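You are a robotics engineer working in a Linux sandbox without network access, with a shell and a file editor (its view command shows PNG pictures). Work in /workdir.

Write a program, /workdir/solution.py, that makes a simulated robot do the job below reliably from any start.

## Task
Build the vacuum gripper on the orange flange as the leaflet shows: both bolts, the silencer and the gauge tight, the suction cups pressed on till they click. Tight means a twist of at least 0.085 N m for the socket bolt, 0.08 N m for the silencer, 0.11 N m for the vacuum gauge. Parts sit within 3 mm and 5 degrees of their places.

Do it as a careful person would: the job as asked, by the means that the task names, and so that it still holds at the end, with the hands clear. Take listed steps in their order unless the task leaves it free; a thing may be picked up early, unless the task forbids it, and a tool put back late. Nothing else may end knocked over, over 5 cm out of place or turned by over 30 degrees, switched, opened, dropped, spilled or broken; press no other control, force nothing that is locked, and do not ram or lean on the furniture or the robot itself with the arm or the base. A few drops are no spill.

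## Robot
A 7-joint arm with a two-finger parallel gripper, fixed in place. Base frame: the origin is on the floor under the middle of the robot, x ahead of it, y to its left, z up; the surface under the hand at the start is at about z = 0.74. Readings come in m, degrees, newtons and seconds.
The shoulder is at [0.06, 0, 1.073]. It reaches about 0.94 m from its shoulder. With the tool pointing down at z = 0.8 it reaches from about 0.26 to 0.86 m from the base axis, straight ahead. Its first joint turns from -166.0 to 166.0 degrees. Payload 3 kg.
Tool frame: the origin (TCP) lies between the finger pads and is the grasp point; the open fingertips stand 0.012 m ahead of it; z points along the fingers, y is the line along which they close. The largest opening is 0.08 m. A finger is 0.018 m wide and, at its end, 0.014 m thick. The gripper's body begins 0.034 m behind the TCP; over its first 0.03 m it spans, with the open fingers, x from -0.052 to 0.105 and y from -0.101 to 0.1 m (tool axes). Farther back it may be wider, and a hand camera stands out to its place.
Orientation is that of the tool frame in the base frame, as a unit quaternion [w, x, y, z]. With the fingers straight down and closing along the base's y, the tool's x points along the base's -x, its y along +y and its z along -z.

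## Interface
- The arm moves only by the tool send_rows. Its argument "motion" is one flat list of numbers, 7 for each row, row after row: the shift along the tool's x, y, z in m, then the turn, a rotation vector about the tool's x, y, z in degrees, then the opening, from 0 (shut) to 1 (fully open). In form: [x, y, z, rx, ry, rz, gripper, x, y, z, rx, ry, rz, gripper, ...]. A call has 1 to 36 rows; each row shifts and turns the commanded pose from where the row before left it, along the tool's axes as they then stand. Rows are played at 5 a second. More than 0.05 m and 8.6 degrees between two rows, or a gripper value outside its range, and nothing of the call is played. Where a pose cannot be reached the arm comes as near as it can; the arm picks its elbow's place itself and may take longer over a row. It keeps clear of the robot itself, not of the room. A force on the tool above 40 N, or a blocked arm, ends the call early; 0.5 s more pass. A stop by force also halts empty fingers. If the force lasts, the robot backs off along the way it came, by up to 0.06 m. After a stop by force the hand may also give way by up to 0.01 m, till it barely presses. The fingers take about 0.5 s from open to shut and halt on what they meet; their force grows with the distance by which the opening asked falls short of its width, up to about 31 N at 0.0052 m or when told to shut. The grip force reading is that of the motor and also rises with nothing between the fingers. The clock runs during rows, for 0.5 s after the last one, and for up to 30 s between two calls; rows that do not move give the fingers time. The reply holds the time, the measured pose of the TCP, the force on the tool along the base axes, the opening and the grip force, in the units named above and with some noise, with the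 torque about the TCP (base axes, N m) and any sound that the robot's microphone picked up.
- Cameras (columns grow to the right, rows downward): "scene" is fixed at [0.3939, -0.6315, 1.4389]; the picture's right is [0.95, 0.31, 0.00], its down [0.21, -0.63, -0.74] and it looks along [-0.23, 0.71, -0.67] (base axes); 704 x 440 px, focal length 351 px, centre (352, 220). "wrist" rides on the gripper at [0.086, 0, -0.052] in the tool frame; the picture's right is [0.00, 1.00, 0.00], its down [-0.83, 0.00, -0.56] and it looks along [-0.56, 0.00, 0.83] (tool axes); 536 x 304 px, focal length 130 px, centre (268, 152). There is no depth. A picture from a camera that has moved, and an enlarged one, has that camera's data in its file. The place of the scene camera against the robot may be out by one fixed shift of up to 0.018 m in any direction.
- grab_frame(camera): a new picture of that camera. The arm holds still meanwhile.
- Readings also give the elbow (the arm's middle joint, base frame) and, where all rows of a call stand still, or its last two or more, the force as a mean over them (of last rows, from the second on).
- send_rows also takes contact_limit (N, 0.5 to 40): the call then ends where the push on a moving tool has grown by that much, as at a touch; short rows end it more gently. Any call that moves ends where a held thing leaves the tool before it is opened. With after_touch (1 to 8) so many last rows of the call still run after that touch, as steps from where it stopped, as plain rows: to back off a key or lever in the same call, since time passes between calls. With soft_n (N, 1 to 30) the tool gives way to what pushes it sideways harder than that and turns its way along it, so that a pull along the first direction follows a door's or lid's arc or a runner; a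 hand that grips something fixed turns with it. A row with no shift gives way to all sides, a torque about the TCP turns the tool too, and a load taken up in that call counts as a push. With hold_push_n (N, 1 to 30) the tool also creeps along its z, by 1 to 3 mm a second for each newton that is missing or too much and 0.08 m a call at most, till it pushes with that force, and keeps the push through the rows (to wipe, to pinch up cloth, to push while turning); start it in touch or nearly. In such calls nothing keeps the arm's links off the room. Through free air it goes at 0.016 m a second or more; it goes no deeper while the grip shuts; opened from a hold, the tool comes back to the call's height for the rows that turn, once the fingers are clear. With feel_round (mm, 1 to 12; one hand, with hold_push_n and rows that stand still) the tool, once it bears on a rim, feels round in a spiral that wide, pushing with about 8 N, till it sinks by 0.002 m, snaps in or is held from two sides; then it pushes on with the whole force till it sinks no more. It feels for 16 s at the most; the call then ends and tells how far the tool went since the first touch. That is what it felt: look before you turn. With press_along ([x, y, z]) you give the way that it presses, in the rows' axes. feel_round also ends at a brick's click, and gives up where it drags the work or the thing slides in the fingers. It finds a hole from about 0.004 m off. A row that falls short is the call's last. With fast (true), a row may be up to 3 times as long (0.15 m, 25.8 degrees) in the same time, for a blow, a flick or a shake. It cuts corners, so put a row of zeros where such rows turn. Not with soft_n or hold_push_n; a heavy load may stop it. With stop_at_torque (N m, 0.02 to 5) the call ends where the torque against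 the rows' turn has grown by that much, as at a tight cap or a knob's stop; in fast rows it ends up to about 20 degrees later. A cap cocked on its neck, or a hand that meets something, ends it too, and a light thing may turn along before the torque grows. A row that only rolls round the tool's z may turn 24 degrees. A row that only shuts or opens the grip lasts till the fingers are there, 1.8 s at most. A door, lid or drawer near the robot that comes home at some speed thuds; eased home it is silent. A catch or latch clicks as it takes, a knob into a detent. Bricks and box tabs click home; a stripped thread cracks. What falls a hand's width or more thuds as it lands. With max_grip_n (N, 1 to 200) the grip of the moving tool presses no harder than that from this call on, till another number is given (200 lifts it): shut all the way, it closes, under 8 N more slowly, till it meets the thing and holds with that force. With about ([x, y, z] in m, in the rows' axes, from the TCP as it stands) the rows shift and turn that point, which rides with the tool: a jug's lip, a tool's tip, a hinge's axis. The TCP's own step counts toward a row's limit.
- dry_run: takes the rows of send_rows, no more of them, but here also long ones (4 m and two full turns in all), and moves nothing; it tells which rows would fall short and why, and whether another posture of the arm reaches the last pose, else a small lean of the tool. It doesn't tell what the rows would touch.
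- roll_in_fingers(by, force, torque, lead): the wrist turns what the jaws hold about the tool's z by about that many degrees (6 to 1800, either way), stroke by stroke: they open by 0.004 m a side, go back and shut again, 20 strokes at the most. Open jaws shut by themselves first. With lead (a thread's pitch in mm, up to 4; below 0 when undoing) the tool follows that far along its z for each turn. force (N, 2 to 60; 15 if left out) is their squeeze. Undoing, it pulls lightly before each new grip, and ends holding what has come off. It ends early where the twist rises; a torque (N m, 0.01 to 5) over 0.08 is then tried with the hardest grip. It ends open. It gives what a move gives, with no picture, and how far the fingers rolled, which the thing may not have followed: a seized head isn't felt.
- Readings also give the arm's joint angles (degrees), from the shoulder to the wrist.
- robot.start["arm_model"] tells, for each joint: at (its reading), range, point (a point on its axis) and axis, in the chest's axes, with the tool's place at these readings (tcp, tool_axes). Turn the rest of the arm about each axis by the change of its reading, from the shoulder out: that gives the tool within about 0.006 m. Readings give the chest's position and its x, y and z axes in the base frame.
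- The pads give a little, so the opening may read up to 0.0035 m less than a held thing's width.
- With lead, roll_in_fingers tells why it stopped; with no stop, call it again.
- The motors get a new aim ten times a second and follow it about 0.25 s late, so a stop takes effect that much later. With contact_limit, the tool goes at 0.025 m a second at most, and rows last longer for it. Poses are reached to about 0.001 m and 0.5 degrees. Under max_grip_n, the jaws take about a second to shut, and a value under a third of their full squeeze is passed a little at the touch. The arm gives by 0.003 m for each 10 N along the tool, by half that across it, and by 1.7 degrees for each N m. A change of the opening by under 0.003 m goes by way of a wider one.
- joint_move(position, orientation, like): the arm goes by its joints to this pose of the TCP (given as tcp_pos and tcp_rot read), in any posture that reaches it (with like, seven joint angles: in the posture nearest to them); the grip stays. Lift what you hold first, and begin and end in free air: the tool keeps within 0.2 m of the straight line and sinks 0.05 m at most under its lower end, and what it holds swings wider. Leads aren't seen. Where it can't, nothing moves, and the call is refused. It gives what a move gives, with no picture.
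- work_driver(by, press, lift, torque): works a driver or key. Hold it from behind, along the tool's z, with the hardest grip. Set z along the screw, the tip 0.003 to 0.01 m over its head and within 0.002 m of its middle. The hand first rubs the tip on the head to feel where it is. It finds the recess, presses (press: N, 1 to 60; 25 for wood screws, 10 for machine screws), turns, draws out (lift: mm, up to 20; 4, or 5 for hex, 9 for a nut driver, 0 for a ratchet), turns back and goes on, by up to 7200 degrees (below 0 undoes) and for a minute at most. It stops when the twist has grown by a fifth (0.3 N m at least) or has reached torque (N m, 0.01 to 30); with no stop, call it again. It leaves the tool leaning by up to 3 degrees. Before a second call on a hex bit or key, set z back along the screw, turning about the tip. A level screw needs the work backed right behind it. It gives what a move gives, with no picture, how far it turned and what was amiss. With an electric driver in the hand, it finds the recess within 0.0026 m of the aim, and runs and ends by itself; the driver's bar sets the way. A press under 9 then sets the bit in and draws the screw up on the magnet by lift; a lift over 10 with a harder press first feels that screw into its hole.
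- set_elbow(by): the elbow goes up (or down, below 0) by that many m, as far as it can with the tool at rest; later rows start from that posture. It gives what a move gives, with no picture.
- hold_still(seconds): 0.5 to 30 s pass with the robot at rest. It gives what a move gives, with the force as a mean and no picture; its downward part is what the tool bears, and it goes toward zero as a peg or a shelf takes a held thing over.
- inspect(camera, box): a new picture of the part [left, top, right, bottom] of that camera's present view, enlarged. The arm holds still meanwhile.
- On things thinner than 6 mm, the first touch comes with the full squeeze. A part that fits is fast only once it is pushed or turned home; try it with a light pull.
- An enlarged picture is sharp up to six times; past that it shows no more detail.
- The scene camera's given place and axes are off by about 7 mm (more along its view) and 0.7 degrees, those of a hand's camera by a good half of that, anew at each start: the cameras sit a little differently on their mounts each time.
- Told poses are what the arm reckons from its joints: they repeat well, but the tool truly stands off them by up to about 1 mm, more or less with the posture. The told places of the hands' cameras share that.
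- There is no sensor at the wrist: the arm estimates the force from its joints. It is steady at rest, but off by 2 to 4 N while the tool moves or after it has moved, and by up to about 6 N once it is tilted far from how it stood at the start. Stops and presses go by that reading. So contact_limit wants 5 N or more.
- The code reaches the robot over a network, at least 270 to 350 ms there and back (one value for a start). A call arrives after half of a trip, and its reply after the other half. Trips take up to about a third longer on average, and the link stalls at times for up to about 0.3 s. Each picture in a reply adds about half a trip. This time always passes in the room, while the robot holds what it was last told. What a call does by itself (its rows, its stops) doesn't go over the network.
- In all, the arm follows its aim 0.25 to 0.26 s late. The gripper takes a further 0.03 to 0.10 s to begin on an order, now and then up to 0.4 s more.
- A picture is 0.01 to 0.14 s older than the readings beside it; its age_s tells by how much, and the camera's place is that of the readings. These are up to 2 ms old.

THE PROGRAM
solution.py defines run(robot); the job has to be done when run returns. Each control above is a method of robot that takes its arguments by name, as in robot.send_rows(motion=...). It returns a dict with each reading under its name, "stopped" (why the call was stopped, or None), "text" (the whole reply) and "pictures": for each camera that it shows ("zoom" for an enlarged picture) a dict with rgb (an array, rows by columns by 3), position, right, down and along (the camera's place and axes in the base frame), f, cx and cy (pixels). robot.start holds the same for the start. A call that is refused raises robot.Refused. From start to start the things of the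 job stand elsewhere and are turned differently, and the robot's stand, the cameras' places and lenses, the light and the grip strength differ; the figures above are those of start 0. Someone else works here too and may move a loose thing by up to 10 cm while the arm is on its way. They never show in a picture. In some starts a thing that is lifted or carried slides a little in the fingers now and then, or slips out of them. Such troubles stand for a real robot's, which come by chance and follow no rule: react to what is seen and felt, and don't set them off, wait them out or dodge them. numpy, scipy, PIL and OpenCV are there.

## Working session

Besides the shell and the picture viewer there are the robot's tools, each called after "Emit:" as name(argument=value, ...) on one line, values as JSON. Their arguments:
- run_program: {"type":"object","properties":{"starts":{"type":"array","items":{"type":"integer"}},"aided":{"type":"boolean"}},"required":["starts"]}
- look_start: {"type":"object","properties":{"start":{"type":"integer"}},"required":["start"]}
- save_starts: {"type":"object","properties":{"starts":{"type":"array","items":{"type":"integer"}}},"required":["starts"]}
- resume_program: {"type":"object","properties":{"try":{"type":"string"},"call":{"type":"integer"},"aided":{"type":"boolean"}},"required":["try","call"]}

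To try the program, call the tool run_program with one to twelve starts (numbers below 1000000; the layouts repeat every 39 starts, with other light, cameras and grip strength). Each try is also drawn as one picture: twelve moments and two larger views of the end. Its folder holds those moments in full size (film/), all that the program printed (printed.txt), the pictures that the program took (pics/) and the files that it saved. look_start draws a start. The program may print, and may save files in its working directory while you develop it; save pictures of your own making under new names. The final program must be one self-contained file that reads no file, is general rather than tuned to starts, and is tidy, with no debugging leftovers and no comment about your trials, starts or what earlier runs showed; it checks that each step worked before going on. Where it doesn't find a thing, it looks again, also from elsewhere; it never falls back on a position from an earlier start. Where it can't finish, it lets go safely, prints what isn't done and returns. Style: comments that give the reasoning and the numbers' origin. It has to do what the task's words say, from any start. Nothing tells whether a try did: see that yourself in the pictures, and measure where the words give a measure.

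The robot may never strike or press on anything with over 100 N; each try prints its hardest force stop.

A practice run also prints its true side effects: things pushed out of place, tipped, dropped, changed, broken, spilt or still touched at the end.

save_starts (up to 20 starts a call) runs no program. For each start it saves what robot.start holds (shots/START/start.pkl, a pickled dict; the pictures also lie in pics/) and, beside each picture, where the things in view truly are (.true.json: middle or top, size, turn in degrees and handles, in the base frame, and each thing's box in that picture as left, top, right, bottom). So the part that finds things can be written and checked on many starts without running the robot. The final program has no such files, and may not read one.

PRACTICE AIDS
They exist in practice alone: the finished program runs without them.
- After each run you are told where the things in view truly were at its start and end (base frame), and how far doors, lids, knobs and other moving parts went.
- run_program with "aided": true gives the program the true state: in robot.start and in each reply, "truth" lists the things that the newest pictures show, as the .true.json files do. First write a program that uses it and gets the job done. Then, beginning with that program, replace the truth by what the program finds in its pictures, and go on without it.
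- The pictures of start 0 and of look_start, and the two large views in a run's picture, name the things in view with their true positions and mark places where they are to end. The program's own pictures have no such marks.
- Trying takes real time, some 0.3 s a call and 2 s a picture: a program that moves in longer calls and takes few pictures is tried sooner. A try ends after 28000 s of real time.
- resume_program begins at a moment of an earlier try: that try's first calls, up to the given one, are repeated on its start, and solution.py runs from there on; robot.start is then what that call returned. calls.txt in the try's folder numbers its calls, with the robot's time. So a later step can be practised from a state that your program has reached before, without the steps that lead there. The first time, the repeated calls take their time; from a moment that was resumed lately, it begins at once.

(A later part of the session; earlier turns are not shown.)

```bash
cd /workdir; cat src/80*.py
```

```text
# ---------------------------------------------------------------- picking up and putting down

class Grasp:
    """Where the fingers take a kind.

    level: the height on its axis where they touch it, and width: how wide it is there.
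    depth, aside: where that point lies on the pads, which reach 12 mm ahead of the TCP and 9 to each side.
    """

    def __init__(self, level, width, depth, aside=0.0, play=10.0):
        self.level, self.width, self.depth, self.aside, self.opening = level, width, depth, aside, width + play

    def at_the_tips(self, depth, aside):
        return Grasp(self.level, self.width, depth, aside, self.opening - self.width)

    def tool(self, pose, yaw, lean):
        return hand_pose(place(pose, (0, 0, self.level)), yaw, lean) @ shift(self.aside, 0, -self.depth)


GRASPS = {
    disc_kind: Grasp(9, 57, 6, play=13),
    plate_kind: Grasp(20, 20, 6),  # by the boss, with the tips above the dowels; the plate itself is too wide
    bolt_kind: Grasp(29, 10, 8, aside=3.5),  # by the head, off the pads' middle so that they pass the boss
    key_kind: Grasp(87, 18, 0, play=18),
    cartridge_kind: Grasp(30, 12, 6),
    silencer_kind: Grasp(21, 26, 6),
    gauge_kind: Grasp(21, 29, 7),
    cup_kind: Grasp(25, 30, -2),
}
STEEP = (56, 50, 45)  # leans for a thing that is not upright; past 56 the hand's body meets the bench
NECK_GRASP = Grasp(5, 15, 5)  # for a cup that stands on its rim


def upright_lean(grip):
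    """How the hand leans when the part that it holds so stands upright."""
    return np.degrees(np.arctan2(grip[0, 2], -grip[2, 2]))


def holding(grip, pose, yaw):
    """The tool's pose with a part so held at `pose`, turned about its axis to bring the hand to `yaw`."""
    if yaw is not None:
        pose = pose @ turn(z=yaw - yaw_of(pose @ invert(grip)))
    return pose @ invert(grip)


def backed(tool, by):
    return tool @ shift(z=-by)


class Handler(Cell):
    """Takes things, watches them in the fingers and puts them down."""

    def near(self, thing):
        return [other.body for other in self.others(thing)
                if other.kind is not leaflet_kind and np.linalg.norm(other.middle - thing.middle) < 200]

    def strain(self, tool):
        """A small cost that keeps the wrist mid-range, and a leaning hand in the arm's plane."""
        sideways = np.sin(np.radians(yaw_of(tool) - azimuth(tool[:3, 3] - self.arm.shoulder)))
        return abs(self.arm.wrist_turn(tool) + 45) / 200 + abs(sideways * tool[2, 0]) * 2

    # -- taking

    def plan_grasp(self, thing, things=None, leans=None, suits=lambda grip: True):
        """(grasp, yaw, lean) with room for the hand, a view of the thing and a grip that `suits`, or None.

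        A thing that is not upright is taken as nearly along its own axis as the bench allows.
        """
        kind, pose, tilt = thing.kind, thing.pose, tilt_of(thing.pose)
        things = [other for other in (self.others() if things is None else things)
                  if other is not thing and (other.kind is leaflet_kind or np.linalg.norm(other.middle - thing.middle) < 400)]
        points = np.concatenate([thing.skin] + [other.skin for other in things])
        screens = [other.body for other in things if other.kind is not leaflet_kind]
        grasp = NECK_GRASP if kind is cup_kind and tilt > 135 else GRASPS[kind]
        inward = azimuth(self.arm.shoulder - pose[:3, 3])
        yaws = azimuth(pose[:, 0]) + np.array([90, -90]) if kind is key_kind else inward + np.arange(0, 360, 10)
        if 20 < tilt < 160:
            yaws = azimuth(pose[:, 2]) + np.array([180, 0])
        if leans is None:
            leans = (0, 10, -10, 20, -20, 30, -30, 40, -40, *STEEP[::-1]) if tilt < 20 else (*STEEP, 0, 15, -15)
        for least in (2.5, 1.0):
            for lean in leans:
                plans = [(grasp, yaw, lean) for yaw in yaws if lean < 45 or abs(wrap(yaw - inward)) < 41]
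                if lean or tilt > 20:
                    plans += [(grasp.at_the_tips(depth, aside * np.sign(lean)), yaw, lean)
                              for _, yaw, _ in plans for depth, aside in ((7, 3), (9, 5.5))]
                rated = []
                for plan in plans:
                    tool = plan[0].tool(pose, *plan[1:])
                    room = self.room(tool, grasp.opening, points)
                    if room > least and self.room(tool, grasp.width + 2, thing.skin) > 0.5:
                        rated.append((self.strain(tool) + plan[0].depth / 4 - min(room, 4.5), len(rated), tool, plan))
                for _, _, tool, plan in sorted(rated):
                    hover = backed(tool, 60)
                    eye = (hover @ self.camera.MOUNT)[:3, 3]
                    if (all(self.room(raised(hover, by), grasp.opening, points) > 3 for by in (20, 45))
                            and self.reachable(tool, points) and self.reachable(raised(hover, 30), points)
                            and in_sight(thing.skin[::5], eye, screens).mean() > 0.6 and suits(invert(tool) @ pose)):
                        return plan
        return None

    def freedom(self, thing):
        """How a resting thing may differ from its guess: a shift, and turns about the bench's axes."""
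        lying = 20 < tilt_of(thing.pose) < 160
        turns = thing.kind.spin or thing.kind is disc_kind or lying
        return 2, 2, 1, 4 * lying, 4 * lying, 3 * bool(turns)

    def fit_resting(self, thing, pose, views):
        level = invert(pose) @ shift(*place(pose, thing.kind.middle))
        return Fit(thing.kind.shape, pose, views, self.freedom(thing), self.near(thing), about=level)

    def first_look(self, thing):
        kind = thing.kind
        view = self.look_at(thing.body)
        poses = [thing.pose, search(kind.shape, thing.pose, [view], 5, self.near(thing))]
        if kind is disc_kind:
            # Its four holes differ only in size, so each of four ways round is tried.
            pose = best_of(DISC, spun(poses[1], 45, 1.5), [view])
            poses = [pose @ turn(z=angle) for angle in (0, 90, 180, 270)]
        fit = max((self.fit_resting(thing, pose, [view]) for pose in poses), key=lambda fit: fit.support)
        if fit.support < 0.45:
            raise Trouble(f"the {kind.name} is not where it was seen")
        thing.pose = fit.pose
        return view

    def pick(self, thing, plan):
        arm, kind = self.arm, thing.kind
        grasp, yaw, lean = plan
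        if kind is key_kind or 20 < tilt_of(thing.pose) < 160:
            heading = (lambda: azimuth(thing.pose[:, 0])) if kind is key_kind else (lambda: azimuth(thing.pose[:, 2]))
            yaw -= heading()
        else:
            heading = float

        def tool():
            return grasp.tool(thing.pose, yaw + heading(), lean)

        arm.opening = grasp.opening
        self.travel(backed(tool(), 60))
        if not self.all_in_place():
            raise Trouble("something on the bench has been moved")
        views = [self.first_look(thing)]
        arm.go(backed(tool(), 22), speed=80)
        # A second look on the way down gives the height as well.
        views.append(self.look_at(thing.body))
        fit = self.fit_resting(thing, thing.pose, views)
        if fit.support < 0.4:
            raise Trouble(f"the {kind.name} is not where it was seen")
        thing.pose = fit.pose
        arm.home_in(tool(), -tool()[:3, 2], within=0.6)
        views.append(self.look_at(thing.body))
        thing.pose = self.fit_resting(thing, thing.pose, views).pose
        grip = invert(views[-1].tool) @ thing.pose
        grip[1, 3] -= place(grip, (0, 0, grasp.level))[1]  # the fingers centre it
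        arm.jaws(0, 200)
        self.held, self.grip, self.first_grip, self.grasp = thing, grip, grip, grasp
        thing.perched = False
        self.withdraw(35)
        self.check_grip()

    def withdraw(self, by):
        """Leave straight up if there is room, else the way the fingers point."""
        arm, points = self.arm, self.obstacles()
        ways = [[raised(arm.aim, part) for part in span(4, by, 10)],
                [backed(raised(arm.aim, 4), part) for part in span(0, by, 10)]]
        rooms = [min(self.room(tool, arm.width, points) for tool in way) for way in ways]
        way = ways[0] if self.held and rooms[0] > min(2.0, rooms[1] - 0.5) else ways[1]
        arm.go(way[0], way[-1], speed=50)

    def check_grip(self):
        """Find the held thing in the fingers again; it may have slid or be gone."""
        arm, kind = self.arm, self.held.kind
        if abs(arm.width - self.grasp.width) > 5:
            raise Trouble(f"the {kind.name} is not in the fingers as it should be")
        view = self.look_at((kind.shape, arm.pose @ self.grip))
        spin = 3 * bool(kind.spin or kind is disc_kind)
        about = invert(self.first_grip)
        # One picture tells little along its line of sight, so the fit keeps to where the thing was taken.
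        fit = Fit(kind.shape, view.tool @ self.first_grip, [view], (0.3, 1, 0.7, 1, 2, spin), about=about)
        if fit.support < 0.75:
            # Between flat pads a thing can shift in their plane and swing about the closing line.
            slid = [view.tool @ shift(x, 0, z) @ turn(y=angle) @ self.first_grip
                    for x in span(-6, 6, 1) for z in span(-10, 10, 1) for angle in span(-20, 20, 2)]
            other = Fit(kind.shape, best_of(kind.shape, slid, [view]), [view], (2, 1, 2, 1, 3, spin), about=about)
            if other.support > fit.support + 0.12:
                fit, self.first_grip = other, invert(view.tool) @ other.pose
        if fit.support < 0.35:
            raise Trouble(f"the {kind.name} does not show in the fingers as it should")
        self.grip = invert(view.tool) @ fit.pose

    # -- putting down

    def plan_placing(self, thing, grip, pose, yaws):
        """[yaw] at which the hand has the most room to bring a thing down to `pose` and open, or []."""
        points, opening = self.obstacles(thing), GRASPS[thing.kind].opening - 2
        points = points[np.linalg.norm(points - pose[:3, 3], axis=1) < 350]
        rated = []
        for yaw in yaws:
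            tool = holding(grip, pose, yaw)
            room = min(self.room(raised(tool, by), opening, points) for by in (0, 12, 30))
            if room > 1.0:
                rated.append((self.strain(tool) - min(room, 6), len(rated), tool, yaw))
        for _, _, tool, yaw in sorted(rated):
            if self.reachable(tool, points) and self.reachable(raised(tool, 100), points):
                return [yaw]
        return []

    def bring(self, base, seat, entry, yaw):
        """Bring the held part to 3 mm over the place where it meets `base`, `entry` above its `seat` there.

        Part and base are measured by the same camera in the same posture, so the errors of both cancel.
        Returns the tool's pose with the part at its seat.
        """
        arm = self.arm

        def tool(height):
            return raised(holding(self.grip, base.pose @ seat, yaw), height)

        self.travel(tool(entry + 55))
        views = []
        for height in (55, 14):
            if views:
                arm.go(tool(entry + height), speed=60)
            self.check_grip()
            views.append(self.look_at(base.body))
            views[-1].screens.append((self.held.kind.shape, views[-1].tool @ self.grip))
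            pose = base.pose if base.mounted else search(base.kind.shape, base.pose, views, 5)
            fit = Fit(base.kind.shape, pose, views, (1, 1, 0.5 * len(views), 0, 0, 0.3 if base.mounted else 2), self.near(base))
            if fit.support > 0.35:
                base.pose = fit.pose
            elif not base.mounted:
                raise Trouble(f"the {base.kind.name} does not show where it should")
        arm.home_in(tool(entry + 3), UP, self.grip[:3, 3])
        return tool(0)

    def let_go(self):
        arm, thing = self.arm, self.held
        thing.pose = arm.pose @ self.grip
        pressing = arm.pose[2, 3] - arm.aim[2, 3]
        if pressing > 1:
            arm.play([raised(arm.aim, pressing - 0.5)])  # or the hand would lurch on as it opens
        arm.jaws(self.grasp.opening - 2)
        self.held = None
        return thing

    def free_spots(self, radius):
        """Places on the bare bench for a thing of this radius, the roomiest in easy reach first."""
        inside = ndimage.binary_erosion(self.search.area, iterations=10 + int(radius / 3))
        spots = self.search.ground[::6, ::6][inside[::6, ::6]]
        # The plate's place over the flange counts as taken from the start.
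        taken = np.r_[self.obstacles(), place(self.flange.pose, plate_kind.skin)][:, :2]
        room = cKDTree(taken).query(spots[:, :2])[0] - radius
        out = np.linalg.norm((spots - self.arm.shoulder)[:, :2], axis=1)
        merit = np.minimum(room, 110) - np.abs(out - 540) / 4 - np.linalg.norm(spots - self.arm.pose[:3, 3], axis=1) / 20
        usable = (room > 8) & (out > 350) & (out < 770)
        return spots[usable][np.argsort(-merit[usable])]

    def plan_parking(self):
        """The tool's pose for setting the held thing down, as near to upright as the hand can lean."""
        thing, kind, points = self.held, self.held.kind, self.obstacles()
        skin, upright = place(self.grip, kind.skin), upright_lean(self.grip)
        spots = self.free_spots(np.linalg.norm(kind.skin[:, :2], axis=1).max())
        lying = [rest for rest in kind.rests if 20 < tilt_of(rest) < 160]
        # A cup let go at up to 105 degrees is well past tipping over, and comes to lie on its side.
        for tilt in [0, *map(tilt_of, lying), *(92, 100, 105) * (kind is cup_kind), 180]:
            lean, stands = upright - np.sign(upright) * tilt, tilt in (0, 180)
            for spot in spots[:400:4] if -42 < lean < 57 else ():
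                inward = azimuth(self.arm.shoulder - spot)
                # A lying thing's top is to point away from the robot, where the hand can come at it steeply.
                for swing in (0, 30, -30, 60, -60, 90, -90) if stands else np.array([0, 20, -20]) + 180 * (upright > 0):
                    tool = hand_pose((0, 0, 0), inward + swing, lean)
                    foot = place(tool, skin)
                    tool = shift(*(spot - [*foot[:, :2].mean(0), foot[:, 2].min()])) @ tool
                    if not (all(self.room(raised(tool, by), self.grasp.opening, points) > 2 for by in (0, 25))
                            and self.reachable(tool, points) and self.reachable(raised(tool, 70), points)):
                        continue
                    if stands:
                        return tool
                    laid = Thing(kind, shift(*spot) @ turn(z=azimuth((tool @ self.grip)[:, 2]) - 90) @ lying[0])
                    if self.plan_grasp(laid, leans=STEEP):
                        return tool
        raise Trouble(f"there is no place to put the {kind.name} down")

    def put_down(self):
        """Set the held thing on a free place."""
        arm, tool = self.arm, self.plan_parking()
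        self.travel(raised(tool, 35))
        arm.go(raised(tool, 8), speed=50)
        arm.lower(raised(tool, -1), 10, speed=8)
        thing = self.let_go()
        self.withdraw(50)
        if tilt_of(thing.pose) > 5:
            self.survey()
```

```bash
cd /workdir; cat src/90*.py; cat dev/dbg.py dev/x1.py
```

```text
# ---------------------------------------------------------------- the job

# Heights of the parts' undersides over the plate's: where they first meet it, and where they end.
BOLT_ENTRY, BOLT_RESTING, BOLT_SEAT = 7.0, -15.0, -19.0
CARTRIDGE_ENTRY, CARTRIDGE_SEAT = 26.5, 7.0
SILENCER_ENTRY, SILENCER_RESTING, SILENCER_SEAT = 43.0, 23.4, 19.5
GAUGE_ENTRY, GAUGE_RESTING, GAUGE_SEAT = 37.6, 35.5, 32.6
CUP_ENTRY, CUP_SEAT = 46.5, 40.3
SMALL_PARTS = (bolt_kind, cartridge_kind, silencer_kind, gauge_kind, cup_kind)
ALL_ROUND = np.arange(0, 360, 5)


class Job(Handler):

    def __init__(self, robot):
        super().__init__(robot)
        self.plate = self.key_seat = None

    # -- getting hold of a part

    def make_room(self, thing):
        """Move away the small part that is most in the way of this one."""
        neighbours = [other for other in self.others(thing) if other.kind in SMALL_PARTS + (disc_kind,) and not other.mounted]
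        neighbours.sort(key=lambda other: np.linalg.norm(other.middle - thing.middle))
        for count in (1, 2, 3):
            for away in itertools.combinations(neighbours[:4], count):
                if self.plan_grasp(thing, self.others(*away)):
                    for other in away:
                        plan = self.plan_grasp(other)
                        if plan:
                            self.pick(other, plan)
                            return self.put_down()
        raise Trouble(f"the hand cannot get at the {thing.kind.name}")

    def fetch(self, kind, pose, yaws):
        """Take a loose part so that it can be put at `pose`, regrasping as needed. Returns the hand's yaw there."""
        def placing(thing, grip):
            # The plate hides the flange unless the camera looks past one of its long sides.
            if abs(upright_lean(grip)) > 32 or (kind is plate_kind and abs(grip[1, 0]) < 0.75):
                return []
            return self.plan_placing(thing, grip, pose, yaws)

        for _ in range(7):
            if self.held:
                if self.held.kind is kind:
                    for yaw in placing(self.held, self.grip):
                        return yaw
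                self.put_down()
            loose = sorted(self.loose(kind), key=lambda thing: (
                not thing.perched, round(tilt_of(thing.pose) / 45), np.linalg.norm(thing.middle - pose[:3, 3])))
            if not loose:
                raise Trouble(f"no loose {kind.name} is to be seen")
            for thing in loose:
                plan = (len(yaws) == 1 and self.plan_grasp(thing, suits=lambda grip: placing(thing, grip))
                        or self.plan_grasp(thing))
                if plan:
                    self.pick(thing, plan)
                    break
            else:
                self.make_room(loose[0])
        raise Trouble(f"no way was found to hold the {kind.name} upright")

    def clear_under_plate(self):
        """Move the parts that the hand could not well reach when their turn has come."""
        plate = Thing(plate_kind, raised(self.flange.pose, DISC.length))
        fittings = [Thing(kind, plate.pose @ shift(*seat)) for kind, seat in (
            (silencer_kind, (0, 0, SILENCER_SEAT)), (gauge_kind, (*PORT_PLACE, GAUGE_SEAT)),
            *((cup_kind, (*stem, CUP_SEAT)) for stem in STEM_PLACES))]

        def hemmed_in(thing):
            fixed = [other for other in self.others() if other.kind not in SMALL_PARTS + (plate_kind,)] + [plate]
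            fixed += fittings * (thing.kind is cup_kind) + fittings[:1] * (thing.kind is gauge_kind)
            return not self.plan_grasp(thing, fixed, (0, 10, -10, 20, -20))

        for _ in range(10):
            thing = next((thing for thing in self.others() if thing.kind in SMALL_PARTS
                          and np.linalg.norm((thing.middle - plate.middle)[:2]) < 190 and hemmed_in(thing)), None)
            if not thing or self.held:
                return
            plan = self.plan_grasp(thing)
            if plan:
                self.pick(thing, plan)
                self.put_down()
            else:
                self.make_room(thing)

    # -- putting it in

    def insert(self, base, seat, entry, yaw, force):
        """Put the held part on its seat in `base`; the depth reached, or a cup's click, tells that it is in."""
        arm, kind = self.arm, self.held.kind

        def short():
            return arm.pose[2, 3] - tool[2, 3]

        def home():
            return any("snap" in sound for sound in arm.sounds) if kind is cup_kind else short() < 1.5

        for attempt in range(3):
            tool = self.bring(base, seat, entry, yaw)
            arm.sounds.clear()
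            # The arm gives by 0.3 mm a newton, so it has to aim that far past the seat.
            arm.lower(raised(tool, -0.25 * force), force)
            if not home() and short() < 2.5 and kind is cup_kind:
                arm.lower(raised(tool, -10), 35)
                if short() < 0.7:
                    return
            if not home() and attempt:
                # It has missed the hole twice: feel for that in a small spiral.
                arm.leave_to("send_rows", motion=[0.0] * 7 * 5, hold_push_n=min(force, 24), feel_round=3,
                             press_along=[float(value) for value in -arm.aim[2, :3]])
            if home():
                return
            arm.go(raised(arm.aim, 20), speed=30)
        raise Trouble(f"the {kind.name} does not go in")

    def height_over(self, base, thing, highest):
        """How high a part stands on `base`, seen from the hand's present place; None if it does not show."""
        pose = Fit(base.kind.shape, base.pose, [self.look_at(base.body)], (1, 1, 1, 0, 0, 0.3), self.near(base)).pose
        guess = pose @ invert(base.pose) @ thing.pose
        view, near = self.look_at(thing.body, (thing.kind.shape, raised(guess, highest))), self.near(thing)
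        guesses = [best_of(thing.kind.shape, [raised(guess, by) for by in span(low, high, 0.4)], [view], near)
                   for low, high in ((-5, 5), (-5, highest))]
        fit = max((Fit(thing.kind.shape, guess, [view], (0.3, 0.3, 2, 0.5, 0.5, 0), near) for guess in guesses),
                  key=lambda fit: fit.support)
        return (invert(pose) @ fit.pose)[2, 3] if fit.support > 0.4 else None

    def confirm(self, base, thing, entry):
        """See that a part is at its seat, from a second side if need be."""
        arm, wanted = self.arm, (invert(base.pose) @ thing.pose)[2, 3]
        for swing in (0, 70, -140):
            if swing or np.linalg.norm((arm.pose[:3, 3] - thing.middle)[:2]) > 50:
                self.travel(hand_pose((*thing.middle[:2], FLANGE_TOP + 130), yaw_of(arm.pose) + swing))
            height = self.height_over(base, thing, entry + 2)
            if height is not None and abs(height - wanted) < 2.0:
                return
        thing.mounted = False
        if height is None:
            self.things.remove(thing)
        else:
            thing.pose, thing.perched = raised(thing.pose, height - wanted), True
        raise Trouble(f"the {thing.kind.name} is not at its seat")

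    def built_in(self, kind, pose):
        return next((thing for thing in self.things if thing.kind is kind and thing.mounted
                     and np.linalg.norm((thing.pose - pose)[:2, 3]) < 8), None)

    def mount(self, kind, base, seat, entry, yaws=ALL_ROUND, force=12):
        """Fetch a part, put it at `seat` on `base`, which it meets at the height `entry`, and check it."""
        thing, entry = self.built_in(kind, base.pose @ seat), entry - seat[2, 3]
        if not thing:
            yaw = self.fetch(kind, base.pose @ seat, yaws)
            try:
                self.insert(base, seat, entry, yaw, force)
            except Trouble:
                # If it has left the fingers right over its seat, it may well be there.
                if self.arm.width > 3 or np.linalg.norm((self.arm.pose - base.pose @ seat)[:2, 3]) > 25:
                    raise
            thing = self.let_go()
            thing.pose, thing.mounted = base.pose @ seat, True
            self.withdraw(55)
        self.confirm(base, thing, entry)
        return thing

    # -- the leaflet's steps

    def fit_disc(self):
        self.mount(disc_kind, self.flange, np.eye(4), 24, [None])

    def fit_plate(self):
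        if self.loose(plate_kind):
            self.clear_under_plate()
        self.plate = self.mount(plate_kind, self.flange, shift(z=DISC.length), 24, [None], 14)

    def set_bolt(self, x, y):
        # The fingers pass the boss only with the camera side facing away from it.
        outward = azimuth(self.plate.pose[:3, :2] @ (x, y))
        self.mount(bolt_kind, self.plate, shift(x, y, BOLT_RESTING), BOLT_ENTRY, outward + span(-10, 10, 5), force=8)

    def take_key(self):
        if not self.held:
            keys = self.loose(key_kind)
            plan = keys and self.plan_grasp(keys[0], leans=[0])
            if not plan:
                raise Trouble("the hand cannot get at the hex key")
            self.pick(keys[0], plan)
            spin = azimuth((invert(self.loose(block_kind)[0].pose) @ keys[0].pose)[:, 0])
            self.key_seat = KEY_SEAT @ turn(z=spin)

    def tighten_bolt(self, x, y):
        arm, plate = self.arm, self.plate
        self.take_key()
        head = BOLT_RESTING + BOLT.length
        for yaw in self.plan_placing(self.held, self.grip, plate.pose @ shift(x, y, head + 5), ALL_ROUND):
            self.bring(plate, shift(x, y, head), 3, yaw)
        for _ in range(9):
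            reply = arm.leave_to("work_driver", by=3600, press=10, lift=5, torque=0.25)
            tip = (invert(plate.pose) @ arm.pose @ self.grip)[2, 3]
            # At the end the tip stands some 4 mm deep in a head that bears on the plate.
            if reply["stopped"] and "twist" in reply["stopped"] and tip < BOLT_SEAT + BOLT.length - 2.5:
                arm.go(raised(arm.aim, 30), speed=25)
                return
            arm.go(raised(arm.aim, 8), speed=20)
            self.check_grip()
            above = holding(self.grip, plate.pose @ shift(x, y, head + 4), yaw_of(arm.pose))
            arm.go(raised(above, 7), speed=30)
            arm.home_in(above, UP, self.grip[:3, 3], within=0.7)
        raise Trouble("the bolt does not come tight")

    def return_key(self):
        self.insert(self.loose(block_kind)[0], self.key_seat, 17, None, force=7)
        self.let_go()
        self.withdraw(50)

    def fit_cartridge(self):
        self.mount(cartridge_kind, self.plate, shift(z=CARTRIDGE_SEAT), CARTRIDGE_ENTRY, force=14)

    def screw_on(self, kind, x, y, entry, resting, seat, lead, torque):
        arm, plate, grasp = self.arm, self.plate, GRASPS[kind]
        thing = self.built_in(kind, plate.pose @ shift(x, y)) or self.mount(kind, plate, shift(x, y, resting), entry, force=8)
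        # It is taken anew, square and centred, since the wrist turns it about the tool's axis.
        points = self.obstacles()
        tools = [grasp.tool(plate.pose @ shift(x, y, (resting + seat) / 2 + 1), yaw, 0) for yaw in ALL_ROUND]
        tool = min(tools, key=lambda tool: self.strain(tool) - min(self.room(tool, grasp.opening, points), 4))
        arm.opening = grasp.opening
        self.travel(raised(tool, 25))
        arm.home_in(tool, UP)
        for _ in range(4):
            reply = arm.leave_to("roll_in_fingers", by=1440, force=15, torque=torque, lead=lead)
            arm.opening = arm.width
            if reply["stopped"]:
                break
        self.withdraw(55)
        thing.pose = plate.pose @ shift(x, y, seat)
        height = self.height_over(plate, thing, 6)
        if not reply["stopped"] or height is None or height > seat + 1.8:
            raise Trouble(f"the {kind.name} does not come tight")

    def press_cup(self, x, y):
        self.mount(cup_kind, self.plate, shift(x, y, CUP_SEAT), CUP_ENTRY, force=28)

    # -- the whole

    def steps(self):
        yield "finding the flange", self.find_flange, ()
        yield "looking over the bench", self.survey, ()
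        yield "the adapter disc", self.fit_disc, ()
        yield "the gripper plate", self.fit_plate, ()
        for number, spot in enumerate(BOLT_PLACES, 1):
            yield f"putting in bolt {number}", self.set_bolt, spot
        for number, spot in enumerate(BOLT_PLACES, 1):
            yield f"tightening bolt {number}", self.tighten_bolt, spot
        yield "putting the key back", self.return_key, ()
        yield "the ejector cartridge", self.fit_cartridge, ()
        yield "the silencer", self.screw_on, (silencer_kind, 0, 0, SILENCER_ENTRY, SILENCER_RESTING, SILENCER_SEAT, 1.4, 0.18)
        yield "the vacuum gauge", self.screw_on, (gauge_kind, *PORT_PLACE, GAUGE_ENTRY, GAUGE_RESTING, GAUGE_SEAT, 1.0, 0.22)
        for number, spot in enumerate(STEM_PLACES, 1):
            yield f"suction cup {number}", self.press_cup, spot

    def recover(self):
        """After trouble: get clear, empty the fingers and look over the bench again."""
        arm = self.arm
        arm.leave_to("hold_still", seconds=1.0)
        self.withdraw(40)
        if self.held:
            try:
                self.check_grip()
            except Trouble:
                if arm.width > 3:
                    self.put_down()
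                else:
                    self.things.remove(self.held)
                    self.held = None
        if not self.held:
            arm.jaws(60)
        if self.flange:
            self.survey()

    def attempt(self, name, step, given):
        for count in range(5):
            try:
                if count:
                    self.recover()
                step(*given)
                return True
            except (Trouble, self.arm.robot.Refused) as trouble:
                print(f"{name}: {trouble}")
        return False

    def work(self):
        steps = list(self.steps())
        while steps and self.attempt(*steps[0]):
            steps.pop(0)
        self.arm.go(raised(self.arm.aim, 60))
        print("Not done: " + ", ".join(name for name, _, _ in steps) if steps else "The gripper is built.")


def run(robot):
    Job(robot).work()
import pickle, time as _time
from PIL import Image as _Image
DBG=[]
def dump(name,obj): pickle.dump(obj,open(name+'.pkl','wb'))
def overlay(fit,name=None):
    ims=[]
    for o in fit.outlines:
        im=cv2.resize(o.view.rgb,None,fx=2,fy=2,interpolation=cv2.INTER_CUBIC)
        for a,g in zip(o.drawn(fit.pose)[0],o.borne_out(fit.pose)):
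            cv2.circle(im,(int(round((a[0]*2+.5)*16)),int(round((a[1]*2+.5)*16))),16,(255,255,0) if g else (255,0,255),-1,cv2.LINE_AA,4)
        ims.append(im)
    if name: _Image.fromarray(np.hstack(ims)).save(name+'.jpg',quality=88)
    return ims
import inspect as _inspect, os as _os
np.set_printoptions(suppress=True,precision=2,linewidth=200)
N=[0]; QUIET=[False]; _LOG=open('log.txt','w',buffering=1)
def log(*a): print(*a,file=_LOG)
_fit0=Fit.__init__
def _fit(self,shape,*a,**k):
    _fit0(self,shape,*a,**k)
    fr=_inspect.currentframe().f_back
    names=[]
    while fr and len(names)<3: names.append(fr.f_code.co_name); fr=fr.f_back
    if any(n in('settle','calibrate','find_flange') for n in names): return
    tag=[n for n in names if not n.startswith('<')][0]
    nm=[k for k,v in globals().items() if v is shape]
    N[0]+=1; overlay(self,f'o{N[0]:03d}_{tag}'); log(f' o{N[0]}',tag,*nm[:1],f'{self.support:.2f}',self.change.round(2))
Fit.__init__=_fit
CALLS=[0]
def txt(r):
    L=[l for l in r['text'].split('\n') if not l.startswith(('joint angles','elbow','chest','t:','tcp_rot','truth','joints allow','stopped in row'))]
    log('    ','; '.join(L)[:600])
_call0=Arm.call
def _call(self,name,**k):
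    r=_call0(self,name,**k)
    extra={a:b for a,b in k.items() if a!='motion'}
    keys=set(r)-{'t','tcp_pos','tcp_rot','wrist_force','moment','width','grasp_force','joint angles','elbow','chest position','chest axes','stopped','text','pictures','mean force','truth',"joints allow a turn about the tool's z of"}; keys={k for k in keys if not k.startswith('stopped in')}
    if name not in('send_rows','hold_still') or (extra and 'max_grip_n' not in extra and 'seconds' not in extra) or r['stopped'] or keys:
        log(f"  t={r['t']}",name,extra,'STOP:'+r['stopped'][:60] if r['stopped'] else ''); txt(r)
    return r
Arm.call=_call
_h0=Arm.home_in
def _h(self,goal,back,point=(0,0,0),within=.35):
    t=self.reply['t']; _h0(self,goal,back,point,within); log('  home_in',(place(self.pose,point)-place(goal,point)).round(2),f"{self.reply['t']-t:.1f}s")
Arm.home_in=_h
def snap(c,t,spread=(.5,.5,3,1,1,0)):
    v=c.look_at(t.body)
    f=Fit(t.kind.shape,t.pose,[v],spread,c.near(t,t.middle)); return f
def shot(c,name,*bodies):
    _Image.fromarray(c.look_at(*bodies).rgb).save(name+'.jpg')

import traceback as _tb
class _Proxy:
    def __init__(s,r): s.r=r; s.start=r.start; s.Refused=r.Refused
    def __getattr__(s,n):
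        f=getattr(s.r,n)
        def g(**k):
            CALLS[0]+=1
            return f(**k)
        return g
def _nm(x): return x.kind.name if isinstance(x,Thing) else x.name if isinstance(x,Kind) else ''
def _trace(cls,name,show=None):
    f=getattr(cls,name)
    def g(self,*a,**k):
        log(f"> {name} {' '.join(filter(None,map(_nm,a)))} t={self.arm.reply['t']:.0f} call={CALLS[0]}",*(show(self,*a) if show else ()))
        return f(self,*a,**k)
    setattr(cls,name,g)
_trace(Handler,'pick',lambda s,t,p:(t.middle.round(0),f'tilt {tilt_of(t.pose):.0f} yaw {p[1]:.0f} lean {p[2]} depth {p[0].depth}'))
for _n in ('put_down','bring','let_go'): _trace(Handler,_n)
for _n in ('recover','make_room'): _trace(Job,_n)
_s0=Cell.survey
def _s(self,*a,**k):
    log(f"> survey t={self.arm.reply['t']:.0f}"); _s0(self,*a,**k); N[0]+=1
    if self.search:
        ims=[]
        for v in self.search.views:
            im=v.rgb.copy()
            for t in self.things:
                if t is self.held: continue
                p=v.project(t.middle); cv2.circle(im,(int(p[0]),int(p[1])),10,(255,255,0),1); cv2.putText(im,t.kind.name.split()[-1][:4],(int(p[0])+10,int(p[1])),0,.45,(255,255,0),1)
            ims.append(im)
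        ims+=[ims[0]*0]*(len(ims)%2)
        _Image.fromarray(np.vstack([np.hstack(ims[i:i+2]) for i in range(0,len(ims),2)])).save(f'o{N[0]:03d}_survey.jpg',quality=85)
    for t in self.things:
        if not t.mounted: log('    ',t.kind.name,t.middle.round(0),f'tilt {tilt_of(t.pose):.0f}',f"{getattr(t,'merit',0):.2f}")
Cell.survey=_s
_ho=Job.height_over
def _hov(self,b,t,h):
    r=_ho(self,b,t,h); log('  height',t.kind.name,r and round(r,2),'want',(invert(b.pose)@t.pose)[2,3].round(1)); return r
Job.height_over=_hov
_T0=Trouble.__init__
def _T(self,*a):
    _T0(self,*a); log('!! TROUBLE',*a,[f.name for f in _tb.extract_stack()[:-1] if not f.name.startswith(('_','g','<'))][-4:])
Trouble.__init__=_T
def store(c,name):
    st=c.arm.robot.start
    K=lambda t:None if t is None else c.things.index(t)
    d={k:v for k,v in c.__dict__.items() if k not in('arm','camera','things','search','flange','held','plate','grasp')}
    dump(name,dict(corr=c.camera.correction,things=[(t.kind.name,t.pose,t.mounted,{k:v for k,v in t.__dict__.items() if k not in('kind','pose','mounted')}) for t in c.things],d=d,
        model={k:st[k] for k in ('arm_model','chest position')},aim=c.arm.aim,opening=c.arm.opening,held=K(c.held),plate=K(c.plate),grasp=c.grasp and c.grasp.__dict__,calls=CALLS[0],step=STEP[0],
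        area=c.search and np.packbits(c.search.area)))
STEP=[0]; STOP=[99]
_a0=Job.attempt
def _a(self,name,step,given):
    STEP[0]=[n for n,_,_ in self.steps()].index(name)
    if STEP[0]<FIRST[0]: return True
    if STEP[0]>=STOP[0]: return False
    log(f"==== {STEP[0]} {name} t={self.arm.reply['t']:.0f} call={CALLS[0]}",np.round(self.arm.reply['joint angles'])); store(self,f'state{STEP[0]:02d}')
    return _a0(self,name,step,given)
Job.attempt=_a
FIRST=[0]
def restore(robot,blob):
    import base64,zlib
    S=pickle.loads(zlib.decompress(base64.b64decode(blob)))
    CALLS[0]=S['calls']; r=robot.hold_still(seconds=.5)
    robot.start={**r,**S['model']}
    c=Job(robot); c.camera.correction=S['corr']; c.arm.aim=S['aim']; c.arm.opening=S['opening']; c.__dict__.update(S['d'])
    K={k.name:k for k in list(globals().values()) if isinstance(k,Kind)}
    for n,p,m,e in S['things']:
        t=Thing(K[n],p,m); t.__dict__.update(e); c.things.append(t)
    c.flange=c.things[0]
    for k in('held','plate'): setattr(c,k,None if S[k] is None else c.things[S[k]])
    if S['grasp']: c.grasp=Grasp(0,0,0); c.grasp.__dict__.update(S['grasp'])
    if S['area'] is not None:
        c.search=Search.__new__(Search); c.search.ground=place(c.flange.pose, grid(span(-600, 700, 3.), span(-400, 450, 3.), [-50])[:, :, 0])
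        sh=c.search.ground.shape[:2]; c.search.area=np.unpackbits(S['area'])[:sh[0]*sh[1]].reshape(sh)>0
    FIRST[0]=S['step']
    return c
def run(robot):
    robot=_Proxy(robot)
    try:
        c=restore(robot,BLOB) if 'BLOB' in globals() else Job(robot)
        globals().get('experiment',Job.work)(c)
        log('END t=',c.arm.reply['t'])
    except Exception:
        log(_tb.format_exc()); print(_tb.format_exc()[-600:])
```

```bash
cd /workdir; cat dev/e5.py dev/off.py dev/t2.py dev/ed.py; cat runs/025_start0/log.txt | cut -c1-250 | tail -60
```

```text
def run(robot):
    arm=Arm(robot); cam=HandCamera(arm); D={'truth':robot.start.get('truth')}
    s,F=find_flange([View(robot.start['pictures']['wrist'])])[0]
    az=azimuth(F-arm.shoulder)
    out=np.array([np.cos(np.radians(az)),np.sin(np.radians(az)),0])
    F[2]=FLANGE_TOP
    arm.go(hand_pose(F-20*out+[0,0,200],az+180),speed=200)
    v=cam.close_up(F+grid([-90,90],[-90,90],[-40,0]).reshape(-1,3)); D['first']=v
    pose=search(FLANGE_FACE,shift(*F),[v],55)
    pose=best_of(FLANGE,spun(pose@turn(z=az-90),90,1.5),[v],blur=.8)
    f=Fit(FLANGE,pose,[v],[3,3,5,0,0,3]); pose=f.pose
    pose=shift(z=FLANGE_TOP-pose[2,3])@pose
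    D['cal']=[];D['flange0']=pose
    for psi,back,up in ((90,0,95),(0,0,95),(0,70,110),(-90,70,95),(-90,0,95),(-180,0,95)):
        yaw=az+180-psi
        arm.go(hand_pose(pose[:3,3]+[0,0,up],yaw)@shift(x=-back),speed=200)
        v=cam.close_up(place(pose,grid([-55,55],[-45,45],[-42,0]).reshape(-1,3))); D['cal'].append(v)
    cam.correction,pose,m=calibrate(D['cal'],pose); D['flange']=pose
    print('flange',pose[:2,3].round(1),round(azimuth(pose[:,0]),2),round(m,2),cam.correction[:3,3].round(1))
    D['survey']=[]
    fy=azimuth(pose[:,0])
    for x in (-170,40,250):
        P=place(pose,(x,-30,230)); d=P-arm.shoulder; d[2]=0; n=np.linalg.norm(d)
        if n>740: P-=d/n*(n-740)
        T=hand_pose(P,fy-90)
        if arm.posture(T) is None: print('no posture',x); continue
        arm.go(T,speed=200); arm.call('hold_still',seconds=.5)
        D['survey'].append(cam.mosaic())
    for k,v in list(D.items()):
        if k in('cal','survey'): D[k]=[{a:b for a,b in x.__dict__.items() if a!='smooth'} for x in v]
    D['first']={a:b for a,b in D['first'].__dict__.items() if a!='smooth'}
    dump('data',D)
import pickle,glob,sys,time
sys.path[:0]=['/workdir/dev','/workdir']
from mont import mont
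exec(''.join(open(f).read() for f in sorted(glob.glob('/workdir/src/*.py')))+open('/workdir/dev/dbg.py').read())
np.set_printoptions(suppress=True,linewidth=200,precision=2)
def mk(d,corr=None):
    v=View.__new__(View); v.__dict__.update(d); v.smooth=cv2.GaussianBlur(v.rgb.astype(np.float32),(0,0),.7)
    if corr is not None: v.pose=v.told@corr
    return v
KINDS={k.name:k for k in list(globals().values()) if isinstance(k,Kind)}
def load(run,step):
    d=glob.glob(f'/workdir/runs/{run}*')[0]; S=pickle.load(open(f'{d}/state{step:02d}.pkl','rb'))
    class R: start={**pickle.load(open('/workdir/shots/0/start.pkl','rb')),**S['model']}
    c=Job(R); c.camera.correction=S['corr']; c.arm.aim=c.arm.pose=S['aim']; c.arm.opening=c.arm.width=S['opening']; c.__dict__.update(S['d'])
    for n,p,m,e in S['things']:
        t=Thing(KINDS[n],p,m); t.__dict__.update(e); c.things.append(t)
    c.flange=c.things[0]
    for k in('held','plate'): setattr(c,k,None if S[k] is None else c.things[S[k]])
    if S['grasp']: c.grasp=Grasp(0,0,0); c.grasp.__dict__.update(S['grasp'])
    if S['area'] is not None:
        c.search=Search.__new__(Search); c.search.ground=place(c.flange.pose, grid(span(-600, 700, 3.), span(-400, 450, 3.), [-50])[:, :, 0])
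        sh=c.search.ground.shape[:2]; c.search.area=np.unpackbits(S['area'])[:sh[0]*sh[1]].reshape(sh)>0
    return c
exec(open('/workdir/dev/off.py').read())
import tl,json
K={k.name:k for k in list(globals().values()) if isinstance(k,Kind)}
def world(s):
    class R: start=pickle.load(open(f'/workdir/shots/{s}/start.pkl','rb'))
    j=Job(R); T={}
    for cam in('scene','wrist'):
        for t in json.load(open(f'/workdir/shots/{s}/pics/000_{cam}.true.json'))['things']: T[(t['name'],tuple(t['centre']))]=t
    for t in T.values():
        if t['name'] not in K or t['name']=='leaflet': continue
        k=K[t['name']]; c=1000*np.array(t['centre'])
        j.things.append(Thing(k,shift(c[0],c[1],1000*t['foot_top_z'][0])@turn(z=t['yaw'])@k.rests[1 if t['tilt']>90 else 0]))
    return j
if __name__=='__main__':
  for lean in (0,10,20,30,35,40,45):
    j=world(0); print(lean,max(r for r in range(700,950,2) if j.arm.posture(hand_pose((60+r,0,766),0,lean))),end='; ')
  print()
  for s in range(39):
    j=world(s); out=[]
    for t in j.things:
        if t.kind in GRASPS:
            p=j.plan_grasp(t)
            if not p or p[2]: out.append(f"{t.kind.name.split()[-1][:5]}{'^' if tilt_of(t.pose)>90 else ''}@{np.linalg.norm((t.middle-j.arm.shoulder)[:2]):.0f}:{p and p[2]}")
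    print(s,*out,end=' | ')
def sub(f,a,b,n=1):
    s=open(f).read(); assert s.count(a)>=1,(f,a); open(f,'w').write(s.replace(a,b) if n==0 else s.replace(a,b,n))
def between(f,a,b,new):
    s=open(f).read(); i=s.index(a); j=s.index(b,i) if b else len(s); open(f,'w').write(s[:i]+new+s[j:])
A,C,S,F,D,L,H,J=[f'/workdir/src/{n}.py' for n in('20_arm','30_camera','40_shapes','50_fit','60_find','70_cell','80_hand','90_job')]
  home_in [-0.3   0.33 -0.2 ] 9.1s
  t=725.6 roll_in_fingers {'by': -60, 'force': 30, 'torque': 2.0, 'lead': np.float64(-1.4)} 
     tcp_pos: [0.4392, 0.459, 0.8509]; wrist_force: [-0.5, 0.5, 0.0]; mean force: [-0.67, 0.06, 0.65]; moment: [-0.09, -0.21, -0.07]; width: 0.0389; grasp_force: 0.1; fingers rolled: -60.0; strokes: 1
  home_in [ 0.    0.23 -0.7 ] 5.8s
  t=758.3 roll_in_fingers {'by': 360, 'force': 15, 'torque': 0.18, 'lead': np.float64(1.4)} STOP:the twist at the wrist rose to the torque asked for
     tcp_pos: [0.4389, 0.4586, 0.8506]; wrist_force: [0.0, 0.6, 0.8]; mean force: [-0.14, 0.21, 0.9]; moment: [-0.14, -0.22, -0.14]; width: 0.0394; grasp_force: 0.1; fingers rolled: 65.0; strokes: 3; stopped: the twist at the wrist rose to the torque
  t=771.0 roll_in_fingers {'by': 40, 'force': 60, 'torque': 0.3, 'lead': np.float64(1.4)} STOP:the twist at the wrist rose to the torque asked for
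     tcp_pos: [0.439, 0.459, 0.8506]; wrist_force: [0.2, 0.6, -0.6]; mean force: [0.26, 0.29, -0.73]; moment: [-0.1, -0.15, -0.1]; width: 0.0392; grasp_force: 0.1; fingers rolled: 7.0; strokes: 2; stopped: the twist at the wrist rose to the torque as
  t=784.3 roll_in_fingers {'by': 40, 'force': 60, 'torque': 0.3, 'lead': np.float64(1.4)} STOP:the twist at the wrist rose to the torque asked for
     tcp_pos: [0.4389, 0.459, 0.8508]; wrist_force: [-0.8, 0.2, 0.0]; mean force: [-0.49, 0.38, 0.01]; moment: [-0.04, -0.33, 0.05]; width: 0.04; grasp_force: 0.1; fingers rolled: 11.0; strokes: 2; stopped: the twist at the wrist rose to the torque a
  t=791.1 roll_in_fingers {'by': -60, 'force': 30, 'torque': 2.0, 'lead': np.float64(-1.4)} 
     tcp_pos: [0.4392, 0.4589, 0.8507]; wrist_force: [0.1, -0.5, 0.8]; mean force: [-0.43, -0.25, 0.64]; moment: [0.05, -0.1, -0.01]; width: 0.0389; grasp_force: 0.1; fingers rolled: -60.0; strokes: 1
  home_in [ 0.    0.03 -0.  ] 3.4s
  t=823.2 roll_in_fingers {'by': 360, 'force': 15, 'torque': 0.18, 'lead': np.float64(1.4)} STOP:the twist at the wrist rose to the torque asked for
     tcp_pos: [0.4392, 0.4593, 0.8507]; wrist_force: [0.0, -0.3, -0.8]; mean force: [-0.12, -0.01, -0.81]; moment: [-0.05, -0.14, -0.14]; width: 0.04; grasp_force: 0.1; fingers rolled: 64.0; strokes: 3; stopped: the twist at the wrist rose to the tor
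  t=836.3 roll_in_fingers {'by': 40, 'force': 60, 'torque': 0.3, 'lead': np.float64(1.4)} STOP:the twist at the wrist rose to the torque asked for
     tcp_pos: [0.4394, 0.4596, 0.8507]; wrist_force: [-0.1, 1.1, -0.3]; mean force: [-0.14, 1.05, -0.26]; moment: [-0.13, -0.16, -0.16]; width: 0.0392; grasp_force: 0.0; fingers rolled: 8.0; strokes: 2; stopped: the twist at the wrist rose to the tor
  t=849.8 roll_in_fingers {'by': 40, 'force': 60, 'torque': 0.3, 'lead': np.float64(1.4)} STOP:the twist at the wrist rose to the torque asked for
     tcp_pos: [0.4395, 0.4597, 0.8508]; wrist_force: [-0.6, 0.7, 2.1]; mean force: [-0.53, 0.75, 1.99]; moment: [-0.16, -0.23, -0.07]; width: 0.0398; grasp_force: 0.0; fingers rolled: 12.0; strokes: 2; stopped: the twist at the wrist rose to the torq
  t=855.6 roll_in_fingers {'by': -30, 'force': 30, 'torque': 2.0, 'lead': np.float64(-1.4)} 
     tcp_pos: [0.4394, 0.4598, 0.8508]; wrist_force: [2.0, 0.5, 0.2]; mean force: [1.62, 0.32, 0.41]; moment: [-0.16, 0.08, 0.02]; width: 0.0389; grasp_force: 0.1; fingers rolled: -30.0; strokes: 1
  home_in [-0.1  -0.17  0.5 ] 1.2s
END t= 897.0
```

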